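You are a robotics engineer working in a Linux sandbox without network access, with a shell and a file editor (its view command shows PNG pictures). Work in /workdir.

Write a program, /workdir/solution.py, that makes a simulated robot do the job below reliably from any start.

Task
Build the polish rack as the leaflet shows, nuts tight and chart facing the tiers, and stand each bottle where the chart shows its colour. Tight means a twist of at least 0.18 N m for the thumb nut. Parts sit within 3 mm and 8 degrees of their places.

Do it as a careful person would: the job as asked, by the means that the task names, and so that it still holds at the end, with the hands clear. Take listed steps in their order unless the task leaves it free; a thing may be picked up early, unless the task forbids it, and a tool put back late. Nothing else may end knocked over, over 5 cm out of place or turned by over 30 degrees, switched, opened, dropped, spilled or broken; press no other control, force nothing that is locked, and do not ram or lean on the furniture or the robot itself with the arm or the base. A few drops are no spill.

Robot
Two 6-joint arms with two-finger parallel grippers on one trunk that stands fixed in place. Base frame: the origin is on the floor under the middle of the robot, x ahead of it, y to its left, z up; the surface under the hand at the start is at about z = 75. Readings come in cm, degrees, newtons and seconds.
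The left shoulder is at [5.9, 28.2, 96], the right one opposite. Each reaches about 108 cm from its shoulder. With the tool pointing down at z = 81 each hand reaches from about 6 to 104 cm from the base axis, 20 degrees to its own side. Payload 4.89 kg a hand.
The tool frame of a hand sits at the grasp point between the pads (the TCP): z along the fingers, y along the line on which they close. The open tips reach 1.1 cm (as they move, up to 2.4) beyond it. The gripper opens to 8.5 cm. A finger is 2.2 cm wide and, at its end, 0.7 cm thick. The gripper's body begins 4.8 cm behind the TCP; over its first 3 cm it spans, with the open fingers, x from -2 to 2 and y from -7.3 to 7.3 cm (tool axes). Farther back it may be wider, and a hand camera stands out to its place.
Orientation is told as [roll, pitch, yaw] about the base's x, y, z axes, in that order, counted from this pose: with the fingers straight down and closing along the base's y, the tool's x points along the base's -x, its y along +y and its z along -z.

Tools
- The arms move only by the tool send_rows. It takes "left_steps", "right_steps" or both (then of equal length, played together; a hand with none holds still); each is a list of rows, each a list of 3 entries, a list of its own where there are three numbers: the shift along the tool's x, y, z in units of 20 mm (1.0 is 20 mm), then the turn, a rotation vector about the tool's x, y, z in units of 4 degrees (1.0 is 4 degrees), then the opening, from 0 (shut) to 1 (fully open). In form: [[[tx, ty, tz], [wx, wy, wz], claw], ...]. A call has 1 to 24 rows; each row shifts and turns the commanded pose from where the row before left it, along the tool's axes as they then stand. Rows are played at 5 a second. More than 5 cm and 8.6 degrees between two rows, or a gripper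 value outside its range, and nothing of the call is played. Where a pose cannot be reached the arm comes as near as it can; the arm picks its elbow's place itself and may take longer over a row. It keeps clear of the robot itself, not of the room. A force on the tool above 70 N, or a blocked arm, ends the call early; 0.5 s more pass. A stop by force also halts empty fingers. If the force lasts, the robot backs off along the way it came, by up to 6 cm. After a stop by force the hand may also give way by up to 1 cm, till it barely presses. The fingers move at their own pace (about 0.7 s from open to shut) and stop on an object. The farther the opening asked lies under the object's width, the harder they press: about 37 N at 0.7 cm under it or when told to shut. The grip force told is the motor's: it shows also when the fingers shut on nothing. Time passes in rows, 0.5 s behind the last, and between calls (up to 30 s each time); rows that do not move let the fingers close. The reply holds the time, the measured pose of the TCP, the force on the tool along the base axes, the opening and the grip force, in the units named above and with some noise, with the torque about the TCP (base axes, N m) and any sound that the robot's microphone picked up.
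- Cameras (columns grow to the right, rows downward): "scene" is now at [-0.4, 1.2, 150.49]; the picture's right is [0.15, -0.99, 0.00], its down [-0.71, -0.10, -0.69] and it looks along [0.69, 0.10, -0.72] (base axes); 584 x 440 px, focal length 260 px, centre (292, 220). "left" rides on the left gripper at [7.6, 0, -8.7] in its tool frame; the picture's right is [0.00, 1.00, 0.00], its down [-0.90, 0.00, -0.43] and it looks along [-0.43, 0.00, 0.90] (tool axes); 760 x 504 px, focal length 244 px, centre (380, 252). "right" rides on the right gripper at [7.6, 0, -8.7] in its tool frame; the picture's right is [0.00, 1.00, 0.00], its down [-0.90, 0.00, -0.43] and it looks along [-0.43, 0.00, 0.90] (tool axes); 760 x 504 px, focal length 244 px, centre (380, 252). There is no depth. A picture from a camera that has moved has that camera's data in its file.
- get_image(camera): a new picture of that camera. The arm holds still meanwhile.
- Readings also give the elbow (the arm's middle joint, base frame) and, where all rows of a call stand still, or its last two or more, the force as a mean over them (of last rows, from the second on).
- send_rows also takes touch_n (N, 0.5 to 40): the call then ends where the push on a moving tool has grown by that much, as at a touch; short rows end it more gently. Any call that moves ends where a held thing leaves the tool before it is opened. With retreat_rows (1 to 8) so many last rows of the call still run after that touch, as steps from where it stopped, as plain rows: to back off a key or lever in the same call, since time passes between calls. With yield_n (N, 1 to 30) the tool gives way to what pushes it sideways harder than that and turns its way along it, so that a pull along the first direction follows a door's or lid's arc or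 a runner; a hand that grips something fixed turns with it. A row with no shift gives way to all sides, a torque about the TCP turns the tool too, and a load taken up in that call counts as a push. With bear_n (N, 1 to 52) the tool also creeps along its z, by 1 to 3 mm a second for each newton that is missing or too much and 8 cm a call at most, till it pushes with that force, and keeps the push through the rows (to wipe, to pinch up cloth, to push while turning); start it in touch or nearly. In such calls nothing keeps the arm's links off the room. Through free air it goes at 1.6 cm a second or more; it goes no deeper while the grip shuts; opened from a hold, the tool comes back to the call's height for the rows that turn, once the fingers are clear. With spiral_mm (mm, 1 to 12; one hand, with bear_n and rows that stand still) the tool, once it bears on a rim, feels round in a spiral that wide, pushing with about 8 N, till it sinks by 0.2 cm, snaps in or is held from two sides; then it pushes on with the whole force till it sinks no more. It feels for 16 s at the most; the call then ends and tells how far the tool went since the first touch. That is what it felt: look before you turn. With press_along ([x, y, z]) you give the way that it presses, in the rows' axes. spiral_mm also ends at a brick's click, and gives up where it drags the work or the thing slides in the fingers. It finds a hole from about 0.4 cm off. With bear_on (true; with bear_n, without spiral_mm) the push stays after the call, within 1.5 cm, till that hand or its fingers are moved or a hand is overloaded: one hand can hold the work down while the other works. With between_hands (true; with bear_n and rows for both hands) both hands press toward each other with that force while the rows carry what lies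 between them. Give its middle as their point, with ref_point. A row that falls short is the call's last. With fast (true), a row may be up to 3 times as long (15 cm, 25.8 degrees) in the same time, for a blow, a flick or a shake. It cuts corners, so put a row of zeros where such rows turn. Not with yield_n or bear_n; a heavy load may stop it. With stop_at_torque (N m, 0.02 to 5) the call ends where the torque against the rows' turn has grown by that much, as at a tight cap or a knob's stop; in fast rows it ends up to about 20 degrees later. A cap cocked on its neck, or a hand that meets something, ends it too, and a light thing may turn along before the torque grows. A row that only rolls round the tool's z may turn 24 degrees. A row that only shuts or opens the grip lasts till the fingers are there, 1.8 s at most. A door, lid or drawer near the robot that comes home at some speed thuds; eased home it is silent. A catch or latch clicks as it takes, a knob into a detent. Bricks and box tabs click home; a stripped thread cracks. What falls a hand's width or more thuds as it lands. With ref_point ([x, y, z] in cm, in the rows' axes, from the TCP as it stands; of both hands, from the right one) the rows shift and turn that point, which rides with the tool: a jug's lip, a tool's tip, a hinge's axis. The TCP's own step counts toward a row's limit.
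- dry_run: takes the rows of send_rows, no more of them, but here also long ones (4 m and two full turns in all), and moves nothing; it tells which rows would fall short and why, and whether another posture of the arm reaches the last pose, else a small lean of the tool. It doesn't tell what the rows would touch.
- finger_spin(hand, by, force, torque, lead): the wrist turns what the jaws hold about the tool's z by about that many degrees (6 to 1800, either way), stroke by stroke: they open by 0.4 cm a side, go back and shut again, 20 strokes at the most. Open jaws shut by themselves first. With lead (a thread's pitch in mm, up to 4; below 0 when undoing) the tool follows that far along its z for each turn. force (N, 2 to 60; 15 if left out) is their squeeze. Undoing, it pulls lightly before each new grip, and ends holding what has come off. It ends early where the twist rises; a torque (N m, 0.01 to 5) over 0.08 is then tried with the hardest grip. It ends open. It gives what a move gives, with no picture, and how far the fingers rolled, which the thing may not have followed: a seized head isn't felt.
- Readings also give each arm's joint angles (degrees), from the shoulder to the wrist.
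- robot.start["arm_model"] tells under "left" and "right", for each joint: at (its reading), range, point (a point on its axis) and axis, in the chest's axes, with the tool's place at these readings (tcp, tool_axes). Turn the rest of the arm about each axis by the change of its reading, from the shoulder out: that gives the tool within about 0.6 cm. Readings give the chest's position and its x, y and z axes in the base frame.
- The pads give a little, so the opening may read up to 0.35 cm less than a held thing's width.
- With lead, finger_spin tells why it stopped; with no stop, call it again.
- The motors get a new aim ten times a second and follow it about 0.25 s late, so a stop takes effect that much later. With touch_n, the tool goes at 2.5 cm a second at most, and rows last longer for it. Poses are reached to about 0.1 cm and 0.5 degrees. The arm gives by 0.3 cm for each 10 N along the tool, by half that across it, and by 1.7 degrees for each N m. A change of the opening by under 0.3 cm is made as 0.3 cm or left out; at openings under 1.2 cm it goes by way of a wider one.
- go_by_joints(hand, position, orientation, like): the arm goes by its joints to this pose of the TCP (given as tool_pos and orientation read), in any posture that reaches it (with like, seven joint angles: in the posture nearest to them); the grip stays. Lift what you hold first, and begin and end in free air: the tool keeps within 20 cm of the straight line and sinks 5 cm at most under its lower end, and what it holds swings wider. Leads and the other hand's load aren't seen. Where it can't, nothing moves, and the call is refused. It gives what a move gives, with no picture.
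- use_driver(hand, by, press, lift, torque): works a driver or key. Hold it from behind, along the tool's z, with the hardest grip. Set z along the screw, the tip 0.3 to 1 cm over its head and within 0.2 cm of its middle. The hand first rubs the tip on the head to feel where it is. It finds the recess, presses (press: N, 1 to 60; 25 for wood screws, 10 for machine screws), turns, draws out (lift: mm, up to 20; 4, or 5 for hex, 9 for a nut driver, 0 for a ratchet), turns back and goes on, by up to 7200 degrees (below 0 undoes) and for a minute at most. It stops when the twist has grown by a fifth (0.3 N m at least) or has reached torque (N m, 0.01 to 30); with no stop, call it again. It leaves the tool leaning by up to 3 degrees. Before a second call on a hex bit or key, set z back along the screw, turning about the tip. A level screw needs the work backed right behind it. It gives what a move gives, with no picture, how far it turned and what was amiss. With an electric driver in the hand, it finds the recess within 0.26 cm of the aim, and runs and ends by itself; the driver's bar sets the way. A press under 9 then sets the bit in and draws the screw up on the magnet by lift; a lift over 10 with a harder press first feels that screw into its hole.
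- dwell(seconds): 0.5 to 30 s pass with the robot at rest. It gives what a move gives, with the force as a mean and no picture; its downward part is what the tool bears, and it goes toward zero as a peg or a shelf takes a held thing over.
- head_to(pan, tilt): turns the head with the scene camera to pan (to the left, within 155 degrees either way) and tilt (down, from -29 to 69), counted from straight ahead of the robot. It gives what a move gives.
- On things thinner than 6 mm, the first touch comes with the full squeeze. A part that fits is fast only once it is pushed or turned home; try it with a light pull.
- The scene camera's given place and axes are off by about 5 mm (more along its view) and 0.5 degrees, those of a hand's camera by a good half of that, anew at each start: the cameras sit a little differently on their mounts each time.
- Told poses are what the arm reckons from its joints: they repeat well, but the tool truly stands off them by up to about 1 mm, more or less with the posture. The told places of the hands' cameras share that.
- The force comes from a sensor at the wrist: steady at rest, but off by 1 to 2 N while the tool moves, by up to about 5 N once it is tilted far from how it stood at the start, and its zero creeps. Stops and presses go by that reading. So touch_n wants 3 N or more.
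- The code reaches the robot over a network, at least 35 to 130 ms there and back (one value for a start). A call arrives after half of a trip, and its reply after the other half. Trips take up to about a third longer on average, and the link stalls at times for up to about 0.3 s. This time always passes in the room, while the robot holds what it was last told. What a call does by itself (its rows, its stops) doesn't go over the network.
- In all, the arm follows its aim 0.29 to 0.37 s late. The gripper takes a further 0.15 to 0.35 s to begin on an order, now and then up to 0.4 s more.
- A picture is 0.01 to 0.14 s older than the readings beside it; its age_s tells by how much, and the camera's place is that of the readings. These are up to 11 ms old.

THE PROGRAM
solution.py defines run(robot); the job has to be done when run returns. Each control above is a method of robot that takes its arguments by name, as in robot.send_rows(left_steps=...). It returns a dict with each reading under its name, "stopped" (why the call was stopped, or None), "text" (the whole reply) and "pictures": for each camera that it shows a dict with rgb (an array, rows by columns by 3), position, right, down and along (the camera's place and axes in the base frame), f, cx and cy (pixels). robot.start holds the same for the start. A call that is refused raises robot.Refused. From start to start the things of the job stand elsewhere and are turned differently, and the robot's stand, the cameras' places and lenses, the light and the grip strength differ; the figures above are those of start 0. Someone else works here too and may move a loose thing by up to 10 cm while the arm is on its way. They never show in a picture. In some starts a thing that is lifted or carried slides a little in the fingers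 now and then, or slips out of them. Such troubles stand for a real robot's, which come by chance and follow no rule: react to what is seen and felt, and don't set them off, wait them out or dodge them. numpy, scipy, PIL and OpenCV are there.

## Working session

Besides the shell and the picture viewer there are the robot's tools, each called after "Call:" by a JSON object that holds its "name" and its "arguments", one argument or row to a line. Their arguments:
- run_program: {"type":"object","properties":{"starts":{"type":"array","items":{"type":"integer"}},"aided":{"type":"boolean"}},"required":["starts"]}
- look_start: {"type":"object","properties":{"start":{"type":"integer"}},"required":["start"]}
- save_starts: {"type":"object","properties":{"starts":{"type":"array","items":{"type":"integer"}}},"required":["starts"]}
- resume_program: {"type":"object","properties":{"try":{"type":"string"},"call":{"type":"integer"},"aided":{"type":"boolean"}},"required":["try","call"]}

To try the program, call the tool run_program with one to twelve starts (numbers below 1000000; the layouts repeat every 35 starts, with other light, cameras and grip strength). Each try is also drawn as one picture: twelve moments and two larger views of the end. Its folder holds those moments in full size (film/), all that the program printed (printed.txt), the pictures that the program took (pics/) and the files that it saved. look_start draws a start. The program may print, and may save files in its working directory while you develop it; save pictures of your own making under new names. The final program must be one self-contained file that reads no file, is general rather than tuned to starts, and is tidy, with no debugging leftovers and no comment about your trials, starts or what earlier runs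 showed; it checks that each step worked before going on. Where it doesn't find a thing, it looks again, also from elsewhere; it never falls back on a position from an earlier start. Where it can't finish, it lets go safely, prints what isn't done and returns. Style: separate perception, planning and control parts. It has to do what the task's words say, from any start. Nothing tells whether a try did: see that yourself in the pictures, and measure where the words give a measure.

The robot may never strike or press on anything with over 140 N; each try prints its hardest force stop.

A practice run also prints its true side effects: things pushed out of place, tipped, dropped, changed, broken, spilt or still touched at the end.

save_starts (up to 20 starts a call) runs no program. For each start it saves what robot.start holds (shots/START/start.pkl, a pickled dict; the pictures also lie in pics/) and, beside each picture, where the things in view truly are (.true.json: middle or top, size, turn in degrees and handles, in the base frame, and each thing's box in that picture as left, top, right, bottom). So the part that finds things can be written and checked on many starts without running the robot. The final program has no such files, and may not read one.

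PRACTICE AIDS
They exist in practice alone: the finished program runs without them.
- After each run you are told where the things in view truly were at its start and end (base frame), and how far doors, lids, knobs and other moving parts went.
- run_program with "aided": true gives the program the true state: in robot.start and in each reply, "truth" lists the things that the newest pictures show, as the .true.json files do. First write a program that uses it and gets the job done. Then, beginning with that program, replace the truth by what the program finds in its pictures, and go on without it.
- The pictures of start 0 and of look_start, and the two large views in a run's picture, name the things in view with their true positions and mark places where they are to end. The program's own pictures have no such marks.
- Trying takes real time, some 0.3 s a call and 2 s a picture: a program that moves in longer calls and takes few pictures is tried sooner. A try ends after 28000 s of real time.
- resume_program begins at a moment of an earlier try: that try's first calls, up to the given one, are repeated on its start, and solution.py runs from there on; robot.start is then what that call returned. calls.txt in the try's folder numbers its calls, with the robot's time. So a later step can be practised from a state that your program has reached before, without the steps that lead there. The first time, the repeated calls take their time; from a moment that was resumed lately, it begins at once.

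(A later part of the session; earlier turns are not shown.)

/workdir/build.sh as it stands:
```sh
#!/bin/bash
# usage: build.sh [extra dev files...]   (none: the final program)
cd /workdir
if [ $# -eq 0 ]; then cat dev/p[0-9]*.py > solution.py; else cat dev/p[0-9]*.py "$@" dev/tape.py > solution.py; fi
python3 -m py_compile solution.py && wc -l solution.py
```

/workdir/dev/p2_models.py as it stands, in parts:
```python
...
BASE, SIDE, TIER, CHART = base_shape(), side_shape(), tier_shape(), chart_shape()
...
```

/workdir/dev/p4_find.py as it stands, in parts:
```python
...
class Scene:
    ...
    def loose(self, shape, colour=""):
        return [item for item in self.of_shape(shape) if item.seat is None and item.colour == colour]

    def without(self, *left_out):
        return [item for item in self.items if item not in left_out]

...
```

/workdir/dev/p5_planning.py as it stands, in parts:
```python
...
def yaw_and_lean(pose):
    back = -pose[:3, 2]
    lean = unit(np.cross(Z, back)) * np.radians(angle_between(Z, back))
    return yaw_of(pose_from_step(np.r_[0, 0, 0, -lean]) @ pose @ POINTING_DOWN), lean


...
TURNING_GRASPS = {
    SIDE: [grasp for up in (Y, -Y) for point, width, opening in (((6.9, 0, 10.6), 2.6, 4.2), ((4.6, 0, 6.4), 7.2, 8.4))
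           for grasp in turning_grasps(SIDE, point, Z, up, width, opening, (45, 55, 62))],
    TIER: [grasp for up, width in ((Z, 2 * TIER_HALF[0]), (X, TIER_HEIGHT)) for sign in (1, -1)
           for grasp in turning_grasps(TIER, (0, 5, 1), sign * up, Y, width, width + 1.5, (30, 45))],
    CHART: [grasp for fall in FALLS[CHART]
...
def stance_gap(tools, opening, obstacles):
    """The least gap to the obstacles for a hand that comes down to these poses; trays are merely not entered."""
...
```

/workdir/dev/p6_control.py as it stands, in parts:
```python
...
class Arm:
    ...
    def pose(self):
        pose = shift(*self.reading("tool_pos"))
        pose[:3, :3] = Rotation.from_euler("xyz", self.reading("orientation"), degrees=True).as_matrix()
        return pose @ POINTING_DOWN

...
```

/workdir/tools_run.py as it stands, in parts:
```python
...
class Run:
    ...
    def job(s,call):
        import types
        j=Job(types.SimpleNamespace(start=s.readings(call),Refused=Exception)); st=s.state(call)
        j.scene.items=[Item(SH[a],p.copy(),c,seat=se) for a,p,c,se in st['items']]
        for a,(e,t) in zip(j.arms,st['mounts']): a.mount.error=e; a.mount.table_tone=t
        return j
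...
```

```bash
cd /workdir && for s in 175 194; do echo "=== $s"; grep -v "^ *$" runs/022_start$s/log.txt | cut -c1-190 | head -90; done
```

```text
=== 175
[32 52s]  survey [[-0.1, 0.12, -0.01, -0.04, 0.2, 0.01], [-0.03, -0.17, 0.06, -0.17, 0.11, -0.19]]
    base [62.79, 10.51, 76.6] [-0.0, -0.0, -1.03] s=0.98
    tier [65.3, 28.14, 75.9] [-0.0, -0.0, 86.93] s=1.00
    tier [65.81, 35.44, 75.9] [-0.0, 0.0, 85.94] s=1.00
    tier [66.33, 42.73, 75.9] [-0.0, -0.0, 84.95] s=1.00
    chart [61.51, -30.72, 75.9] [0.0, -0.0, -89.99] s=0.86
    side [67.07, 53.09, 77.5] [-0.0, 0.0, -3.92] s=0.85
    side [66.74, 48.61, 77.5] [-0.0, 0.0, -3.99] s=0.83
    bottle red [57.93, -24.73, 75.9] [-0.0, 0.0, -0.03] s=0.80
    bottle orange [56.41, -7.48, 75.9] [0.0, 0.0, 0.0] s=0.84
    bottle yellow [71.59, -11.18, 75.9] [0.0, 0.0, 0.12] s=0.87
    bottle green [57.2, -18.51, 75.9] [-0.0, 0.0, -0.0] s=0.83
    bottle teal [69.5, -4.9, 75.9] [-0.0, 0.0, 0.01] s=0.84
    bottle blue [61.51, -12.69, 75.9] [-0.0, 0.0, -0.08] s=0.87
    bottle purple [52.42, -12.88, 75.9] [0.0, 0.0, -0.92] s=0.79
    bottle pink [68.1, -18.9, 75.9] [-0.0, -0.0, 0.07] s=0.80
    bottle black [61.52, -6.47, 75.9] [0.0, 0.0, -0.0] s=0.82
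    nut [52.02, -25.04, 75.9] [0.0, 0.0, -0.0] s=0.92
    nut [63.63, -21.43, 75.9] [0.0, -0.0, 0.01] s=0.90
    tray [66.11, 39.94, 75.9] [0.0, 0.0, 176.0] s=0.00
    tray [61.5, -18.48, 75.9] [0.0, 0.0, 0.0] s=0.00
    holder [67.07, 53.09, 77.5] [-0.0, 0.0, -3.92] s=0.00
    holder [66.74, 48.61, 77.5] [-0.0, 0.0, -3.99] s=0.00
    leaflet [75.22, -12.5, 75.0] [0.0, 30.15, 0.74] s=0.00
    lamp [75.22, -12.5, 75.0] [0.0, 0.0, 0.74] s=0.00 cpu46
[32 52s] ===== nut trial
[32 52s]  plan nut [52.02, -25.04, 75.9] [0.0, 0.0, -0.0] s=0.92 right c=0.0 w=2.6 ['yaw -30 lean 0 gap 1.5', 'yaw -30 lean 0 gap 1.5'] 
[36 85s]  confirm True nut [52.03, -25.06, 75.9] [-0.0, -0.0, -29.91] s=0.77 moved [0.02, -0.01, 0.0, -0.0, -0.0, 0.1] 
[40 93s]  take F[-0.4, -0.2, -1.2] M[0.03, -0.06, 0.0] o2.65 
[41 93s]  fit_held [-0.0, -0.01, 0.0, -0.0, 0.0, 0.0] s=0.92 
[44 100s] DROPPED nut [51.31, -25.16, 88.13] [-38.96, 34.12, -42.12] s=0.77 (1.0, array([-0.6800985 ,  0.73312075,  0.        ]), 50.17046259624996)
[44 100s] >recover .
[44 100s] >lose nut [51.31, -25.16, 88.13] [-38.96, 34.12, -42.12] s=0.77
[46 102s] ===== nut trial
[46 102s] >search [ 52.  -25.   88.7]
[54 110s]  track_rack True [0.02, 0.01, 0.0, 0.0, -0.0, -0.0] 
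[54 110s]  update False lacking [('nut', 1)] new [] cpu10
[60 131s]  track_rack True [0.02, 0.06, -0.07, 0.01, -0.01, -0.03] 
[60 131s]  sighting black bottle 0.42 
[60 131s]  update False lacking [('nut', 1)] new [] cpu14
[60 131s]  track_rack True [0.0, 0.0, -0.0, 0.01, -0.01, -0.0] 
[60 131s]  sighting black bottle 0.42 
[60 131s]  update False lacking [('nut', 1)] new [] cpu8
[86 190s]  track_rack True [-0.03, -0.07, 0.06, -0.01, -0.01, 0.01] 
[86 190s]  sighting black bottle 0.42 
[86 190s]  update False lacking [('nut', 1)] new [] cpu20
[86 190s]  search False cpu53
[86 190s] >attempt ===== right side
[86 190s]  plan side [66.74, 48.61, 77.5] [-0.0, 0.0, -3.99] s=0.83 left c=0.0 w=1.2 ['yaw -4 lean 0 gap 0.5', 'yaw -1 lean 0 gap 2.0'] 
[91 220s]  confirm True side [66.71, 48.62, 77.5] [-0.0, -0.0, -4.12] s=0.93 moved [-0.04, 0.01, 0.0, 0.0, -0.0, -0.13] 
[95 228s]  take F[-0.1, -0.4, -1.5] M[0.08, 0.0, -0.01] o1.19 
[96 228s]  fit_held [0.06, 0.0, 0.0, -0.04, 0.0, 0.19] s=0.91 
[98 232s]  measure_load slip [0.01, 0.02, 0.03, -0.02, 0.0, 0.08] s=0.90 F[-0.2, 0.0, -1.8] M[0.01, -0.04, 0.01] o1.19 
[98 232s]  track_rack True [0.01, 0.01, 0.02, -0.0, -0.0, -0.02] 
[100 237s]  follow STOP stopped in row 11 (left hand): the force on the tool changed by as muc F[-0.4, -0.4, -0.3] M[0.07, -0.03, 0.02] o1.19 
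[100 237s]  lower_to True h=0.04 F[-0.4, -0.4, -0.3] M[0.07, -0.03, 0.02] o1.19 
[101 239s]  press_down (20, 6) {} z=76.69 F[-4.7, 2.1, 20.4] M[0.15, 0.18, 0.01] o1.19 
[101 239s]  insert True off [0.03, -0.01, 0.03, 0.27, 0.03, -0.05] 
[103 242s]  follow STOP it fell short F[0.0, -0.5, -0.7] M[0.08, 0.01, -0.03] o3.24 
[104 242s]  track_rack True [0.0, -0.0, 0.01, -0.0, -0.0, 0.04] 
[104 242s]  sighting side 0.96 
[104 242s] >attempt ===== left side
[104 242s]  plan side [67.07, 53.09, 77.5] [-0.0, 0.0, -3.92] s=0.85 left c=0.0 w=1.2 ['yaw -4 lean 0 gap 2.0', 'yaw -1 lean 0 gap 2.0'] 
[108 249s]  confirm True side [67.07, 53.1, 77.5] [-0.0, -0.0, -4.13] s=0.94 moved [-0.01, 0.01, 0.0, 0.0, -0.0, -0.21] 
[112 257s]  take F[0.0, -0.3, -1.8] M[0.04, 0.01, -0.02] o1.19 
[113 257s]  fit_held [0.01, 0.02, -0.0, -0.02, -0.01, 0.13] s=0.95 
[114 259s] DROPPED side [66.09, 45.48, 86.61] [-0.1, 0.2, -3.4] s=0.94 (0.39184937540842363, array([1., 0., 0.]), 0)
[114 259s] !!attempt the side has been dropped
[114 259s] >recover .
[114 259s] >lose side [66.09, 45.48, 86.61] [-0.1, 0.2, -3.4] s=0.94
[116 262s] >attempt ===== left side
[116 262s] >search [66.1 45.5 93.6]
[122 268s]  track_rack True [-0.0, -0.03, -0.03, -0.02, 0.0, -0.08] 
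[122 268s]  sighting tier 0.43 
[122 268s]  sighting tier 0.45 
[122 268s]  update False lacking [('nut', 1)] new ['side [66.61, 50.62, 77.72] [82.51, 0.07, -4.38] s=0.86'] cpu17
[128 297s]  track_rack True [0.0, 0.02, 0.04, -0.01, -0.0, 0.0] 
[128 297s]  update False lacking [('nut', 1)] new [] cpu12
[128 297s]  track_rack True [-0.0, -0.0, 0.0, -0.01, -0.0, -0.0] 
[128 297s]  update False lacking [('nut', 1)] new [] cpu6
[153 347s]  track_rack True [0.0, -0.02, -0.02, 0.0, -0.0, 0.07] 
[153 347s]  update False lacking [('nut', 1)] new [] cpu12
[153 347s]  search False cpu48
[153 347s]  plan side [66.61, 50.62, 77.72] [82.51, 0.07, -4.38] s=0.86 ASIDE left c=0.0 w=2.6 ['yaw 86 lean 38 gap 1.6', 'yaw 86 lean 45 gap 2.0'] 
[153 347s]  plan side [66.61, 50.62, 77.72] [82.51, 0.07, -4.38] s=0.86 left c=0.0 w=2.6 ['yaw 86 lean 38 gap 1.6', 'yaw 86 lean 45 gap 2.0'] 
[158 370s]  confirm True side [66.56, 50.76, 77.83] [83.35, -0.29, -4.2] s=0.94 moved [-0.06, 0.13, -0.12, 0.84, 0.13, 0.39] 
[162 377s]  take F[-1.9, -0.6, -1.5] M[0.01, -0.25, -0.18] o2.59 
[163 377s]  fit_held [-0.06, 0.05, -0.03, 0.01, 0.09, 0.01] s=0.84 
[163 377s] >put_down [67.1 53.1 77.5]
[165 382s]  measure_load slip [-0.02, -0.13, 0.09, -0.15, 0.09, 0.08] s=0.86 F[1.4, -1.2, -2.5] M[0.03, 0.08, -0.15] o2.59 
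=== 194
[31 51s]  survey [[0.52, 0.03, 0.09, 0.24, 0.04, 0.21], [-0.06, -0.01, 0.21, -0.0, 0.19, 0.14]]
    base [64.29, -5.9, 76.6] [0.0, 0.0, 99.58] s=0.99
    tier [59.22, 10.25, 75.9] [0.0, 0.0, 77.88] s=1.00
    tier [67.96, 19.46, 75.9] [0.0, 0.0, 83.89] s=1.00
    tier [68.74, 26.73, 75.9] [0.0, -0.0, 82.86] s=1.00
    chart [66.36, -45.77, 75.9] [-0.0, -0.0, -90.03] s=0.92
    side [69.36, 32.59, 77.5] [-0.0, 0.0, -6.2] s=0.83
    side [69.87, 37.06, 77.5] [0.0, 0.0, -6.0] s=0.83
    bottle red [67.46, -33.56, 75.9] [-0.0, -0.0, 0.0] s=0.81
    bottle orange [57.14, -20.33, 75.9] [-0.0, 0.0, -0.01] s=0.88
    bottle yellow [72.97, -27.76, 75.9] [-0.0, 0.0, -0.08] s=0.88
    bottle green [58.96, -32.86, 75.9] [-0.0, 0.0, -0.0] s=0.80
    bottle teal [72.98, -19.66, 75.9] [-0.0, 0.0, 0.0] s=0.83
    bottle blue [66.37, -27.75, 75.9] [-0.0, 0.0, -0.0] s=0.87
    bottle purple [55.96, -27.63, 75.9] [0.0, 0.0, 0.04] s=0.81
    bottle pink [74.95, -38.16, 75.9] [-0.0, 0.0, -0.0] s=0.89
    bottle black [66.39, -21.54, 75.9] [0.0, 0.0, 0.01] s=0.84
    nut [58.37, -38.57, 75.9] [0.0, -0.0, -0.0] s=0.91
    nut [66.97, -38.88, 75.9] [-0.0, -0.0, -0.01] s=0.91
    tray [68.31, 23.91, 75.9] [0.0, 0.0, 174.0] s=0.00
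    tray [66.21, -33.7, 75.9] [0.0, 0.0, 2.0] s=0.00
    holder [69.36, 32.59, 77.5] [-0.0, 0.0, -6.2] s=0.00
    holder [69.87, 37.06, 77.5] [0.0, 0.0, -6.0] s=0.00
    leaflet [79.14, -28.19, 75.0] [0.0, 30.1, -2.06] s=0.00
    lamp [79.14, -28.19, 75.0] [0.0, 0.0, -2.06] s=0.00 cpu48
[31 51s] ===== nut trial
[31 51s]  plan nut [58.37, -38.57, 75.9] [0.0, -0.0, -0.0] s=0.91 right c=0.0 w=2.6 ['yaw 60 lean 0 gap 2.0', 'yaw 60 lean 0 gap 2.0'] 
[35 85s]  confirm True nut [58.42, -38.54, 75.9] [-0.0, 0.0, 59.68] s=0.92 moved [0.05, -0.03, -0.0, 0.0, 0.0, -0.32] 
[39 93s]  take F[0.9, -0.2, -0.6] M[0.03, 0.14, -0.02] o2.69 
[40 93s]  fit_held [-0.12, -0.01, 0.18, 0.0, 2.02, 0.0] s=0.93 
[43 100s] DROPPED nut [57.68, -38.67, 88.28] [42.14, 30.57, 71.58] s=0.92 (1.0, array([0.75336935, 0.65759761, 0.        ]), 50.06374182267934)
[43 100s] >recover .
[43 100s] >lose nut [57.68, -38.67, 88.28] [42.14, 30.57, 71.58] s=0.92
[45 102s] ===== nut trial
[45 102s] >search [ 58.4 -38.5  88.9]
[53 111s]  track_rack True [0.01, -0.03, 0.02, 0.01, 0.01, -0.07] 
[53 111s]  update False lacking [('nut', 1)] new [] cpu9
[59 132s]  track_rack True [0.02, -0.01, -0.02, 0.0, 0.01, 0.02] 
[59 132s]  sighting black bottle 0.41 
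[59 132s]  update False lacking [('nut', 1)] new [] cpu13
[59 132s]  track_rack True [-0.0, 0.0, 0.0, 0.0, 0.01, 0.0] 
[59 132s]  sighting black bottle 0.41 
[59 132s]  update False lacking [('nut', 1)] new [] cpu8
[85 189s]  track_rack True [-0.02, 0.04, 0.04, 0.02, 0.02, 0.04] 
[85 189s]  sighting black bottle 0.41 
[85 189s]  update False lacking [('nut', 1)] new [] cpu21
[85 189s]  search False cpu52
[85 189s] >attempt ===== right side
[85 189s]  plan side [69.36, 32.59, 77.5] [-0.0, 0.0, -6.2] s=0.83 left c=0.0 w=1.2 ['yaw -6 lean 0 gap 0.5', 'yaw 100 lean 0 gap 2.0'] 
[90 218s]  confirm True side [69.41, 32.58, 77.5] [-0.0, 0.0, -6.06] s=0.91 moved [0.05, 0.0, 0.0, -0.0, -0.0, 0.15] 
[94 226s]  take F[-0.2, 0.1, -1.7] M[-0.01, -0.03, -0.02] o1.20 
[95 226s]  fit_held [-0.01, -0.03, -0.0, 0.01, 0.01, -0.0] s=0.87 
[97 231s]  measure_load slip [0.01, 0.06, 0.02, 0.02, 0.0, -0.09] s=0.81 F[-0.3, 0.8, -0.7] M[-0.1, -0.05, 0.02] o1.20 
[97 231s]  track_rack True [0.06, 0.04, -0.05, -0.0, -0.0, 0.06] 
[99 235s]  follow STOP stopped in row 11 (left hand): the force on the tool changed by as muc F[0.0, 0.5, 0.8] M[-0.03, -0.05, 0.0] o1.20 
[99 235s]  lower_to True h=0.08 F[0.0, 0.5, 0.8] M[-0.03, -0.05, 0.0] o1.20 
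[100 237s]  press_down (20, 6) {} z=76.71 F[-2.0, 2.5, 18.7] M[0.04, 0.05, -0.02] o1.20 
[100 237s]  insert True off [-0.04, -0.09, 0.08, -0.11, 0.05, 0.17] 
[102 241s]  follow STOP it fell short F[-0.1, 0.4, -0.5] M[-0.03, -0.02, 0.0] o3.23 
[103 241s]  track_rack True [-0.01, -0.03, 0.04, 0.0, 0.0, 0.0] 
[103 241s]  sighting side 0.91 
[103 241s] >attempt ===== left side
[103 241s]  plan side [69.87, 37.06, 77.5] [0.0, 0.0, -6.0] s=0.83 left c=0.0 w=1.2 ['yaw -6 lean 0 gap 2.0', 'yaw 100 lean 0 gap 2.0'] 
[107 248s]  confirm True side [69.87, 37.05, 77.5] [-0.0, 0.0, -6.16] s=0.93 moved [0.01, -0.0, 0.0, -0.0, -0.0, -0.16] 
[111 256s]  take F[-0.3, 0.7, -1.6] M[-0.06, -0.05, -0.02] o1.20 
[112 256s]  fit_held [0.03, -0.02, 0.0, -0.01, 0.01, 0.12] s=0.83 
[113 258s] DROPPED side [66.65, 27.97, 86.65] [0.0, 0.3, 14.8] s=0.93 (0.30728893817460085, array([1., 0., 0.]), 0)
[113 258s] !!attempt the side has been dropped
[113 258s] >recover .
[113 258s] >lose side [66.65, 27.97, 86.65] [0.0, 0.3, 14.8] s=0.93
[115 261s] >attempt ===== left side
[115 261s] >search [66.7 28.  93.6]
[121 266s]  track_rack True [-0.07, 0.0, 0.01, -0.0, -0.01, -0.05] 
[121 266s]  update True lacking [] new ['side [66.54, 31.79, 77.92] [-1.39, 13.06, 5.26] s=0.48', 'nut [74.68, 31.3, 90.41] [-90.0, 89.85, 29.94] s=0.50'] cpu15
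[121 266s]  search True cpu16
[121 266s]  plan side NO PLAN gap Limits(gap=0.2, lean=30, swing=0) goals 1 
[121 266s]  plan side NO PLAN gap Limits(gap=0.2, lean=68.0, swing=0) goals 4 
[121 266s]  plan nut [74.68, 31.3, 90.41] [-90.0, 89.85, 29.94] s=0.50 ASIDE left c=0.0 w=2.6 ['yaw -73 lean 52 gap 0.4', 'yaw 69 lean 45 gap 1.0'] cpu3
[125 290s]  sighting nut 0.20 
[125 290s]  confirm False nut [75.04, 30.97, 90.36] [90.0, -60.03, -143.86] s=0.33 moved [-0.12, 0.11, -0.47, 5.37, 3.1, 0.03] 
[125 290s] >lose nut [75.04, 30.97, 90.36] [90.0, -60.03, -143.86] s=0.33
[125 290s] !!pick the nut is not where it was
[125 290s] >recover .
[125 290s] >attempt ===== left side
[125 290s] >search [74.5 31.7 90.4]
[133 298s]  track_rack True [-0.01, 0.03, 0.02, -0.01, 0.0, 0.15] 
[133 298s]  sighting side 0.26 
[133 298s]  sighting side 0.44 
[133 298s]  sighting side 0.42 
[133 298s]  sighting side 0.34 
```

```bash
cd /workdir && for s in 177 179 181 183 190 198; do echo "=== $s"; awk '/nut trial/{f=1} /===== right side/{f=0} f' runs/022_start$s/log.txt | grep -v "track_rack\|sighting\|fit_held" | cut -c1-170 | head -32; done
```

```text
=== 177
[32 47s] ===== nut trial
[32 47s]  plan nut [69.04, -26.63, 75.9] [0.0, -0.0, 0.0] s=0.91 right c=0.0 w=2.6 ['yaw 0 lean 0 gap 2.0', 'yaw 0 lean 0 gap 2.0'] 
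[36 80s]  confirm True nut [69.01, -26.64, 75.9] [0.0, 0.0, 0.4] s=0.84 moved [-0.03, -0.01, -0.0, -0.0, 0.0, 0.39] 
[40 88s]  take F[0.2, 0.4, -0.8] M[-0.08, 0.02, -0.02] o2.67 
[44 94s] DROPPED nut [69.46, -26.02, 90.53] [50.5, -32.1, -15.0] s=0.84 (1.0, array([ 0.77854212, -0.62759236,  0.        ]), 57.46428129584441)
[44 94s] >recover .
[44 94s] >lose nut [69.46, -26.02, 90.53] [50.5, -32.1, -15.0] s=0.84
[46 96s] ===== nut trial
[46 96s] >search [ 69.  -26.6  91. ]
[54 104s]  update True lacking [] new ['nut [65.35, -27.61, 77.8] [180.0, 0.0, -180.0] s=0.86'] cpu9
[54 104s]  search True cpu9
[54 104s]  plan nut NO PLAN gap Limits(gap=0.2, lean=68.0, swing=0) goals 5 
[54 104s]  plan nut NO PLAN gap Limits(gap=0.2, lean=68.0, swing=0) goals 8 
[54 104s]  plan bottle green [63.1, -23.93, 75.9] [-0.0, 0.0, 0.0] s=0.79 ASIDE right c=0.1 w=1.6 ['yaw 0 lean 0 gap 2.0', 'yaw 0 lean 0 gap 1.8'] 
[58 119s]  confirm True bottle green [63.13, -23.95, 75.9] [-0.0, 0.0, -0.0] s=0.74 moved [0.02, -0.02, 0.0, -0.0, -0.0, -0.0] 
[62 126s]  take F[0.3, 0.5, -0.7] M[-0.08, 0.02, -0.01] o1.71 
[63 126s] >put_down [ 58.8 -12.1  75.9]
[65 129s]  measure_load slip [0.01, -0.0, 0.0, -0.0, -0.1, -0.0] s=0.57 F[0.1, 0.4, 0.0] M[-0.07, 0.0, 0.02] o1.71 
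[67 133s]  follow STOP stopped in row 10 (right hand): the force on the tool changed by as mu F[0.0, 0.5, 1.3] M[-0.07, 0.0, 0.01] o1.71 
[67 133s]  lower_to True h=0.00 F[0.0, 0.5, 1.3] M[-0.07, 0.0, 0.01] o1.71 
[69 135s] ===== nut trial
[69 135s]  plan nut NO PLAN gap Limits(gap=0.2, lean=68.0, swing=0) goals 5 
[69 135s]  plan nut NO PLAN gap Limits(gap=0.2, lean=68.0, swing=0) goals 8 
[69 135s] NOWAY
=== 179
[32 49s] ===== nut trial
[32 49s]  plan nut NO PLAN gap Limits(gap=0.2, lean=68.0, swing=0) goals 1 
[32 49s] Traceback (most recent call last):
  File "solution.py", line 2778, in run
    try: _run(Rec())
         ~~~~^^^^^^^
  File "solution.py", line 2612, in run
    stage()
    ~~~~~^^
  File "solution.py", line 2737, in _work
    _nut_trial(job, rng)
    ~~~~~~~~~~^^^^^^^^^^
  File "solution.py", line 2724, in _nut_trial
    arm, transfer = job.plan(nut, [nut.pose], Limits())
    ^^^^^^^^^^^^^
TypeError: cannot unpack non-iterable NoneType object

=== 181
[32 47s] ===== nut trial
[32 47s]  plan nut [67.32, -26.38, 75.9] [0.0, 0.0, 0.0] s=0.89 right c=0.0 w=2.6 ['yaw 90 lean 0 gap 1.1', 'yaw 90 lean 0 gap 1.1'] 
[36 82s]  confirm True nut [67.31, -26.38, 75.9] [0.0, 0.0, 89.92] s=0.93 moved [0.0, 0.01, 0.0, 0.0, 0.0, -0.08] 
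[40 89s]  take F[0.1, 0.3, -1.0] M[-0.04, 0.03, -0.02] o2.67 
[44 95s] DROPPED nut [66.9, -26.6, 86.28] [25.8, 14.9, 93.3] s=0.93 (1.0, array([0.8523963, 0.5228963, 0.       ]), 29.589717994793503)
[44 95s] >recover .
[44 95s] >lose nut [66.9, -26.6, 86.28] [25.8, 14.9, 93.3] s=0.93
[46 97s] ===== nut trial
[46 97s] >search [ 67.3 -26.4  87.1]
[54 106s]  update True lacking [] new ['nut [67.95, -27.03, 75.9] [0.0, -0.0, -0.01] s=0.87'] cpu3
[54 106s]  search True cpu3
=== 183
[32 51s] ===== nut trial
[32 51s]  plan nut [61.81, -34.63, 75.9] [0.0, -0.0, -0.0] s=0.91 right c=0.0 w=2.6 ['yaw 15 lean 0 gap 1.4', 'yaw 15 lean 0 gap 1.4'] 
[36 85s]  confirm True nut [61.82, -34.63, 75.9] [-0.0, 0.0, 14.46] s=0.89 moved [0.01, -0.01, -0.0, -0.0, 0.0, -0.54] 
[40 92s]  take F[0.0, 1.4, -0.9] M[-0.18, 0.0, -0.01] o2.65 
[44 98s] DROPPED nut [61.95, -34.21, 89.42] [23.41, -15.19, 11.26] s=0.89 (1.0, array([ 0.82920872, -0.55893909,  0.        ]), 27.70293776241101)
[44 98s] >recover .
[44 98s] >lose nut [61.95, -34.21, 89.42] [23.41, -15.19, 11.26] s=0.89
[46 100s] ===== nut trial
[46 100s] >search [ 61.8 -34.6  90.3]
[54 108s]  update True lacking [] new ['nut [62.17, -36.01, 75.9] [0.0, 0.0, 0.01] s=0.63'] cpu8
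[54 108s]  search True cpu8
=== 190
[32 49s] ===== nut trial
[32 49s]  plan nut [55.55, -19.75, 75.9] [0.0, -0.0, -0.01] s=0.93 right c=0.0 w=2.6 ['yaw -150 lean 0 gap 1.0', 'yaw -150 lean 0 gap 1.0'] 
[36 86s]  confirm True nut [55.53, -19.79, 75.9] [-0.0, 0.0, -149.68] s=0.89 moved [0.04, 0.02, 0.0, -0.0, -0.0, 0.33] 
[40 94s]  take F[-0.7, -1.0, -0.9] M[0.13, -0.1, 0.01] o2.67 
[44 100s] DROPPED nut [55.17, -19.7, 89.32] [-18.88, -18.01, -146.77] s=0.89 (1.0, array([-0.70839958, -0.70581161,  0.        ]), 26.10300387170007)
[44 100s] >recover .
[44 100s] >lose nut [55.17, -19.7, 89.32] [-18.88, -18.01, -146.77] s=0.89
[46 103s] ===== nut trial
[46 103s] >search [ 55.6 -19.8  90.2]
[54 113s]  update True lacking [] new ['nut [54.35, -22.69, 75.9] [-0.0, -0.0, 0.08] s=0.47'] cpu10
[54 113s]  search True cpu10
=== 198
[31 47s] ===== nut trial
[31 47s]  plan nut [60.97, -35.5, 75.9] [0.0, -0.0, -0.0] s=0.89 right c=0.0 w=2.6 ['yaw -60 lean 0 gap 0.8', 'yaw -60 lean 0 gap 0.8'] 
[35 81s]  confirm True nut [60.98, -35.47, 75.9] [0.0, 0.0, -59.34] s=0.89 moved [-0.02, 0.02, -0.0, -0.0, 0.0, 0.67] 
[39 90s]  take F[-0.1, -0.2, -1.2] M[0.02, -0.02, -0.01] o2.66 
[43 95s] DROPPED nut [61.27, -36.17, 86.55] [-3.71, -51.3, -57.59] s=0.89 (1.0, array([-0.05148681, -0.99867367,  0.        ]), 51.37840859918627)
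[43 95s] >recover .
[43 95s] >lose nut [61.27, -36.17, 86.55] [-3.71, -51.3, -57.59] s=0.89
[45 98s] ===== nut trial
[45 98s] >search [ 60.9 -35.5  87.1]
[53 106s]  update True lacking [] new ['nut [62.16, -37.39, 75.9] [0.0, -0.0, 0.01] s=0.85'] cpu3
[53 106s]  search True cpu4
```

```bash
cd /workdir && for s in 177 181 198; do echo "=== $s"; awk '/DROPPED chart/{f=1} f' runs/022_start$s/log.txt | grep -v "track_rack\|sighting\|fit_held\|>recover\|follow STOP\|search True\|measure_load\|lower_to" | sed 's/Limits(gap=//; s/, swing=0)//; s/-0\.0,/0,/g' | cut -c1-210 | head -42; done
```

```text
=== 177
[241 431s] DROPPED chart [68.47, -18.76, 96.57] [-5.63, 24.12, -57.97] s=0.88 (0.5336811782556496, array([0., 1., 0.]), np.int64(25))
[241 431s] !!attempt the chart has been dropped
[241 431s] >lose chart [68.47, -18.76, 96.57] [-5.63, 24.12, -57.97] s=0.88
[243 434s] >attempt ===== chart
[243 434s] >search [ 70.  -20.3 101.3]
[249 440s]  update False lacking [('bottle', 1)] new ['chart [80.51, -22.54, 75.77] [1.52, -63.44, 179.85] s=0.81'] cpu12
[255 463s]  update False lacking [('bottle', 1)] new [] cpu4
[255 463s]  update False lacking [('bottle', 1)] new [] cpu4
[279 507s]  update False lacking [('bottle', 1)] new [] cpu10
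[279 507s]  search False cpu31
[279 507s]  plan chart NO PLAN gap 0.2, lean=68.0 goals 13 
[279 507s]  plan chart NO PLAN gap 0.2, lean=68.0 goals 18 
[279 507s]  plan bottle pink [74.3, -25.21, 75.9] [0, 0, -0.0] s=0.85 ASIDE right c=0.1 w=1.6 ['yaw -0 lean 0 gap 2.0', 'yaw 0 lean 0 gap 2.0'] 
[283 521s]  confirm True bottle pink [74.26, -25.21, 75.9] [0, 0.0, 0.0] s=0.73 moved [-0.04, 0.0, 0.0, 0, 0.0, 0.0] 
[283 521s] >lose bottle black [65.11, -11.39, 75.9] [0.0, 0.0, 0.08] s=0.78
[283 521s] !!check_neighbours the black bottle is not where it was
[283 521s] >attempt ===== chart
[283 521s] >search [ 65.1 -11.4  79.5]
[291 529s]  update False lacking [('bottle', 1)] new ['bottle black [78.54, -6.42, 80.38] [-138.65, 12.33, -33.99] s=0.52'] cpu4
[297 543s]  update False lacking [('bottle', 1)] new [] cpu5
[297 543s]  update False lacking [('bottle', 1)] new [] cpu5
[321 592s]  update False lacking [('bottle', 1)] new [] cpu11
[321 592s]  search False cpu26
[321 592s]  plan black bottle NO PLAN gap 0.2, lean=68.0 goals 8 
[321 592s]  plan black bottle NO PLAN gap 0.2, lean=68.0 goals 16 
[321 592s]  plan black bottle NO PLAN gap -0.3, lean=68.0 goals 8 
[321 592s]  plan black bottle NO PLAN gap -0.3, lean=68.0 goals 16 
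[321 592s]  plan chart NO PLAN gap 0.2, lean=68.0 goals 13 
[321 592s]  plan chart NO PLAN gap 0.2, lean=68.0 goals 18 
[321 592s]  plan bottle pink [74.26, -25.21, 75.9] [0, 0.0, 0.0] s=0.73 ASIDE right c=0.0 w=1.6 ['yaw 0 lean 12 gap 2.0', 'yaw 0 lean 12 gap 2.0'] 
[325 611s]  confirm True bottle pink [74.27, -25.21, 75.9] [0, 0.0, 0.0] s=0.78 moved [0.01, 0.0, 0.0, 0.0, 0.0, -0.0] 
[329 618s]  take F[-0.3, 0.8, -0.7] M[-0.16, -0.05, -0.06] o1.71 
[329 618s] >put_down [ 67.8 -36.1  75.9]
[335 626s] >attempt ===== chart
[335 626s]  plan black bottle NO PLAN gap 0.2, lean=68.0 goals 8 
[335 626s]  plan black bottle NO PLAN gap 0.2, lean=68.0 goals 16 
[335 626s]  plan black bottle NO PLAN gap -0.3, lean=68.0 goals 8 
[335 626s]  plan black bottle NO PLAN gap -0.3, lean=68.0 goals 16 
[335 626s]  plan chart NO PLAN gap 0.2, lean=68.0 goals 10 
[335 626s]  plan chart NO PLAN gap 0.2, lean=68.0 goals 16 
[335 626s]  plan chart NO PLAN gap -0.3, lean=68.0 goals 10 
[335 626s]  plan chart NO PLAN gap -0.3, lean=68.0 goals 16 
=== 181
[206 388s] DROPPED chart [66.59, -17.19, 96.61] [-0.1, -25.0, -54.9] s=0.93 (0.5493786045975534, array([0., 1., 0.]), np.int64(-25))
[206 388s] !!attempt the chart has been dropped
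[206 388s] >lose chart [66.59, -17.19, 96.61] [-0.1, -25.0, -54.9] s=0.93
[208 391s] >attempt ===== chart
[208 391s] >search [ 65.3 -15.4 101.4]
[214 396s]  update False lacking [('bottle', 1)] new ['chart [70.87, -12.16, 80.59] [101.22, -73.08, 30.26] s=0.48'] cpu13
[220 420s]  update True lacking [] new ['bottle pink [71.56, -27.61, 75.59] [-17.32, -8.65, 0.26] s=0.61'] cpu4
[220 420s]  plan chart NO PLAN gap 0.2, lean=68.0 goals 12 
[220 420s]  plan chart NO PLAN gap 0.2, lean=68.0 goals 19 
[220 420s]  plan yellow bottle NO PLAN gap 0.2, lean=68.0 goals 7 cpu4
[220 420s]  plan bottle red [61.52, -18.85, 75.9] [0, 0.0, -0.0] s=0.81 ASIDE right c=0.0 w=1.6 ['yaw 0 lean 12 gap 1.7', 'yaw 0 lean 12 gap 2.0'] 
[224 433s]  confirm True bottle red [61.48, -18.91, 75.9] [0, 0, 0.0] s=0.83 moved [-0.04, -0.06, 0, 0.0, 0, 0.0] 
[224 433s] >lose bottle pink [71.56, -27.61, 75.59] [-17.32, -8.65, 0.26] s=0.61
[224 433s] !!check_neighbours the pink bottle is not where it was
[224 433s] >attempt ===== chart
[224 433s] >search [ 71.  -26.5  79. ]
[232 441s]  update True lacking [] new ['bottle pink [80.62, -22.81, 75.64] [9.17, -24.63, -1.06] s=0.68'] cpu2
[232 441s]  plan chart NO PLAN gap 0.2, lean=68.0 goals 12 
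[232 441s]  plan chart NO PLAN gap 0.2, lean=68.0 goals 19 
[232 441s]  plan yellow bottle NO PLAN gap 0.2, lean=68.0 goals 7 cpu4
[232 441s]  plan bottle red [61.48, -18.91, 75.9] [0, 0, 0.0] s=0.83 ASIDE right c=0.1 w=1.6 ['yaw 0 lean 0 gap 1.5', 'yaw 0 lean 0 gap 2.0'] 
[236 452s]  confirm True bottle red [61.47, -18.92, 75.9] [0, 0.0, 0.0] s=0.81 moved [-0.01, -0.01, 0.0, 0, 0.0, -0.0] 
[240 459s]  take F[0.2, -0.1, -0.3] M[0.01, 0.02, -0.02] o1.72 
[240 459s] >put_down [ 59.6 -30.7  75.9]
[246 468s] >attempt ===== chart
[246 468s]  plan chart NO PLAN gap 0.2, lean=68.0 goals 12 
[246 468s]  plan chart NO PLAN gap 0.2, lean=68.0 goals 17 
[246 468s]  plan yellow bottle NO PLAN gap 0.2, lean=68.0 goals 6 cpu4
[246 468s]  plan pink bottle NO PLAN gap 0.2, lean=68.0 goals 6 cpu3
[246 468s]  plan bottle teal [70.06, -5.62, 75.9] [0, 0, -0.01] s=0.77 ASIDE right c=0.1 w=1.6 ['yaw -60 lean 0 gap 2.0', 'yaw 0 lean 0 gap 2.0'] 
[250 481s]  confirm True bottle teal [70.09, -5.73, 75.9] [0, 0, -60.01] s=0.83 moved [0.11, -0.03, 0, 0, 0.0, 0.0] 
[254 488s]  take F[0.4, -0.2, -0.6] M[0.04, 0.03, -0.02] o1.72 
[255 488s] >put_down [56.6 -9.7 75.9]
[261 498s] >attempt ===== chart
[261 498s]  plan chart NO PLAN gap 0.2, lean=68.0 goals 12 
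[261 498s]  plan chart NO PLAN gap 0.2, lean=68.0 goals 17 
[261 498s]  plan yellow bottle NO PLAN gap 0.2, lean=68.0 goals 5 cpu4
[261 498s]  plan pink bottle NO PLAN gap 0.2, lean=68.0 goals 6 cpu3
[261 498s]  plan bottle blue [61.52, -12.63, 75.9] [0.0, 0.0, -0.0] s=0.82 ASIDE right c=0.0 w=1.6 ['yaw -0 lean 12 gap 2.0', 'yaw 2 lean 12 gap 2.0'] 
[265 511s]  confirm True bottle blue [61.49, -12.7, 75.9] [0, 0, -0.0] s=0.84 moved [-0.03, -0.07, 0.0, 0, 0, -0.0] 
[269 519s]  take F[0.5, 0.1, -0.2] M[-0.01, 0.05, -0.02] o1.72 
[270 519s] >put_down [68.1 27.4 75.9]
=== 198
[259 534s] DROPPED chart [64.57, -20.23, 96.56] [-0.01, 25.0, -48.55] s=0.91 (0.6078876543512939, array([0., 1., 0.]), np.int64(25))
[259 534s] !!attempt the chart has been dropped
[259 534s] >lose chart [64.57, -20.23, 96.56] [-0.01, 25.0, -48.55] s=0.91
[261 536s] >attempt ===== chart
[261 536s] >search [ 66.  -21.9 101.3]
[267 542s]  update True lacking [] new ['chart [67.4, -17.77, 77.74] [154.47, -84.52, 176.22] s=0.78'] cpu14
[267 542s]  plan chart NO PLAN gap 0.2, lean=68.0 goals 8 
[267 542s]  plan chart NO PLAN gap 0.2, lean=68.0 goals 16 
[267 542s]  plan bottle blue [61.46, -22.66, 75.9] [0.0, 0.0, 0.07] s=0.79 ASIDE right c=0.1 w=1.6 ['yaw 0 lean 0 gap 1.4', 'yaw 0 lean 0 gap 2.0'] 
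[271 560s]  confirm True bottle blue [61.45, -22.7, 75.9] [0, 0.0, 0.07] s=0.78 moved [-0.01, -0.05, 0, 0, 0, -0.0] 
[275 568s]  take F[0.0, -0.2, -0.8] M[0.04, -0.01, 0.0] o1.70 
[276 568s] >put_down [ 53.5 -38.   75.9]
[282 578s] >attempt ===== chart
[282 578s]  plan chart NO PLAN gap 0.2, lean=68.0 goals 8 
[282 578s]  plan chart NO PLAN gap 0.2, lean=68.0 goals 16 
[282 578s]  plan bottle yellow [68.02, -22.65, 75.9] [0.0, 0.0, -0.1] s=0.80 ASIDE right c=0.1 w=1.6 ['yaw -0 lean 0 gap 1.7', 'yaw 0 lean 0 gap 1.9'] 
[286 583s]  confirm False bottle yellow [67.92, -22.69, 75.0] [0.0, 0, -0.1] s=0.39 moved [-0.1, -0.03, -0.9, 0, 0, -0.01] 
[286 583s] >lose bottle yellow [67.92, -22.69, 75.0] [0.0, 0, -0.1] s=0.39
[286 583s] !!pick the yellow bottle is not where it was
[286 583s] >attempt ===== chart
[286 583s] >search [ 67.9 -22.7  78.6]
[294 590s]  update True lacking [] new ['bottle yellow [68.24, -23.17, 75.9] [0, 0.0, -0.01] s=0.82'] cpu3
[294 590s]  plan chart NO PLAN gap 0.2, lean=68.0 goals 8 
[294 590s]  plan chart NO PLAN gap 0.2, lean=68.0 goals 16 
[294 590s]  plan bottle black [59.54, -27.45, 75.9] [0.0, 0.0, 30.0] s=0.68 ASIDE right c=0.0 w=1.6 ['yaw -0 lean 12 gap 1.9', 'yaw 0 lean 12 gap 1.7'] 
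[298 597s]  confirm True bottle black [59.54, -27.47, 75.9] [0, 0, 0.0] s=0.73 moved [0, -0.01, 0, 0, 0, 0.0] 
[302 605s]  take F[1.2, -1.1, -0.7] M[0.15, 0.15, 0.03] o1.70 
[303 605s] >put_down [ 58.  -41.   75.9]
[309 614s] >attempt ===== chart
[309 614s]  plan chart NO PLAN gap 0.2, lean=68.0 goals 9 
[309 614s]  plan chart NO PLAN gap 0.2, lean=68.0 goals 16 
[309 614s]  plan bottle yellow [68.24, -23.17, 75.9] [0, 0.0, -0.01] s=0.82 ASIDE right c=0.0 w=1.6 ['yaw -0 lean 12 gap 1.9', 'yaw 0 lean 12 gap 2.0'] 
[313 619s]  confirm True bottle yellow [68.22, -23.16, 75.9] [0, 0.0, -0.01] s=0.86 moved [-0.01, 0.0, 0.0, 0.0, 0.0, 0.0] 
[317 627s]  take F[1.2, -0.9, -0.8] M[0.13, 0.15, 0.03] o1.70 
[318 627s] >put_down [ 65.5 -41.   75.9]
[324 637s] >attempt ===== chart
[324 637s]  plan chart NO PLAN gap 0.2, lean=68.0 goals 9 
[324 637s]  plan chart NO PLAN gap 0.2, lean=68.0 goals 16 
[324 637s]  plan bottle orange [52.77, -15.89, 75.9] [0, 0.0, 0.0] s=0.84 ASIDE right c=0.1 w=1.6 ['yaw 0 lean 0 gap 2.0', 'yaw 0 lean 0 gap 1.9'] 
[328 642s]  confirm True bottle orange [52.77, -15.91, 75.9] [0, 0.0, 0.0] s=0.78 moved [0.0, -0.03, 0, 0.0, 0, -0.0] 
[332 650s]  take F[-0.1, 0.0, -1.0] M[0.0, -0.03, -0.01] o1.70 
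[333 650s] >put_down [ 58.  -33.5  75.9]
```

```bash
cd /workdir && awk '/DROPPED chart/{f=1} f' runs/022_start198/log.txt | grep -v "track_rack\|sighting\|fit_held\|>recover\|follow STOP\|search True\|measure_load\|lower_to\| take F\|confirm True" | sed 's/Limits(gap=//; s/, swing=0)//; s/-0\.0,/0,/g' | cut -c1-170 | sed -n 34,70p; cat > tmp/c1.py <<'EOF'
import sys
exec(open('/workdir/tools_run.py').read())
R=Run('022_start198')
c=R.states[-1]['call']
for st in R.states:
    if st['call']>330: break
j=R.job(st['call']); sc=j.scene
ch=sc.loose(CHART)[0]; print(st['call'], ch.pose.round(2))
for g in TURNING_GRASPS[CHART]:
    tool=ch.pose@g.tool; y,l=yaw_and_lean(tool)
    print(round(g.cost,2), round(y), round(np.degrees(np.linalg.norm(l))), round(tool[2,1],2), [(str(o),round(stance_gap([tool],g.opening,[o]),2)) for o in sc.without(ch) if stance_gap([tool],g.opening,[o])<0.5][:4])
EOF
./build.sh >/dev/null; python3 tmp/c1.py
```

```text
[333 650s] >put_down [ 58.  -33.5  75.9]
[339 659s] >attempt ===== chart
[339 659s]  plan chart NO PLAN gap 0.2, lean=68.0 goals 10 
[339 659s]  plan chart NO PLAN gap 0.2, lean=68.0 goals 18 
[339 659s]  plan bottle pink [68.03, -28.85, 75.9] [0.0, 0.0, -0.0] s=0.82 ASIDE right c=0.1 w=1.6 ['yaw -0 lean 0 gap 1.5', 'yaw 5 lean 0 gap 2.0'] 
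[348 672s] >put_down [64.4 18.1 75.9]
[354 683s] >attempt ===== chart
[354 683s]  plan chart NO PLAN gap 0.2, lean=68.0 goals 10 
[354 683s]  plan chart NO PLAN gap 0.2, lean=68.0 goals 21 
[354 683s]  plan bottle purple [54.84, -22.64, 75.9] [0, 0.0, 0.0] s=0.78 ASIDE right c=0.1 w=1.6 ['yaw 0 lean 0 gap 2.0', 'yaw 5 lean 0 gap 2.0'] 
[363 697s] >put_down [55.6 19.6 75.9]
[369 708s] >attempt ===== chart
[369 708s]  plan chart NO PLAN gap 0.2, lean=68.0 goals 12 
[369 708s]  plan chart NO PLAN gap 0.2, lean=68.0 goals 22 
[369 708s]  plan chart NO PLAN gap -0.3, lean=68.0 goals 12 
[369 708s]  plan chart NO PLAN gap -0.3, lean=68.0 goals 22 
[369 708s] >lose chart [67.4, -17.77, 77.74] [154.47, -84.52, 176.22] s=0.78
[369 708s] !!attempt there is no way to take the chart
[369 708s] >attempt ===== chart
[369 708s] >search [ 62.8 -15.2  77.3]
[377 717s]  update True lacking [] new ['chart [67.38, -17.82, 77.73] [153.6, -85.39, 177.07] s=0.86'] cpu28
[377 717s]  plan chart NO PLAN gap 0.2, lean=68.0 goals 12 
[377 717s]  plan chart NO PLAN gap 0.2, lean=68.0 goals 22 
[377 717s]  plan chart NO PLAN gap -0.3, lean=68.0 goals 12 
[377 717s]  plan chart NO PLAN gap -0.3, lean=68.0 goals 22 
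[377 717s] >lose chart [67.38, -17.82, 77.73] [153.6, -85.39, 177.07] s=0.86
[377 717s] !!attempt there is no way to take the chart
[377 717s] >attempt ===== chart
[377 717s] >search [ 62.8 -15.2  77.4]
[383 753s]  update True lacking [] new ['chart [67.38, -17.79, 77.76] [156.07, -84.78, 174.56] s=0.82'] cpu27
[383 753s]  plan chart NO PLAN gap 0.2, lean=68.0 goals 12 
[383 753s]  plan chart NO PLAN gap 0.2, lean=68.0 goals 22 
[383 753s]  plan chart NO PLAN gap -0.3, lean=68.0 goals 12 
[383 753s]  plan chart NO PLAN gap -0.3, lean=68.0 goals 22 
[383 753s] >lose chart [67.38, -17.79, 77.76] [156.07, -84.78, 174.56] s=0.82
[383 753s] !!attempt there is no way to take the chart
[383 753s] >attempt ===== chart
339 [[-1.000e-01  4.900e-01 -8.700e-01  6.740e+01]
 [ 1.000e-02  8.700e-01  4.900e-01 -1.777e+01]
 [ 1.000e+00  4.000e-02 -9.000e-02  7.774e+01]
 [ 0.000e+00  0.000e+00  0.000e+00  1.000e+00]]
0.0 144 140 -0.04 [('base', np.float64(-34.66)), ('tier', np.float64(-34.66)), ('tier', np.float64(-34.66)), ('side', np.float64(-34.66))]
0.0 -36 140 0.04 [('base', np.float64(-34.66)), ('tier', np.float64(-34.66)), ('tier', np.float64(-34.66)), ('side', np.float64(-34.66))]
0.42 139 157 -0.04 [('base', np.float64(-39.4)), ('tier', np.float64(-39.4)), ('tier', np.float64(-39.4)), ('side', np.float64(-39.4))]
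0.42 -41 157 0.04 [('base', np.float64(-39.4)), ('tier', np.float64(-39.4)), ('tier', np.float64(-39.4)), ('side', np.float64(-39.4))]
1.12 -158 175 -0.04 [('base', np.float64(-40.53)), ('tier', np.float64(-40.53)), ('tier', np.float64(-40.53)), ('side', np.float64(-40.53))]
1.12 22 175 0.04 [('base', np.float64(-40.53)), ('tier', np.float64(-40.53)), ('tier', np.float64(-40.53)), ('side', np.float64(-40.53))]
0.0 -30 50 0.04 [('base', 0.3), ('tier', 0.21), ('side', -0.53), ('tier', -0.96)]
0.0 150 50 -0.04 [('base', 0.3), ('tier', 0.21), ('side', -0.53), ('tier', -0.96)]
0.42 -30 33 0.04 [('base', 0.45), ('tier', -0.13), ('side', -0.48), ('tier', -0.96)]
0.42 150 33 -0.04 [('base', 0.45), ('tier', -0.13), ('side', -0.48), ('tier', -0.96)]
1.12 -29 5 0.04 [('tier', -0.5), ('side', -0.09), ('tier', -0.31)]
1.12 151 5 -0.04 [('tier', -0.5), ('side', -0.09), ('tier', -0.31)]
```

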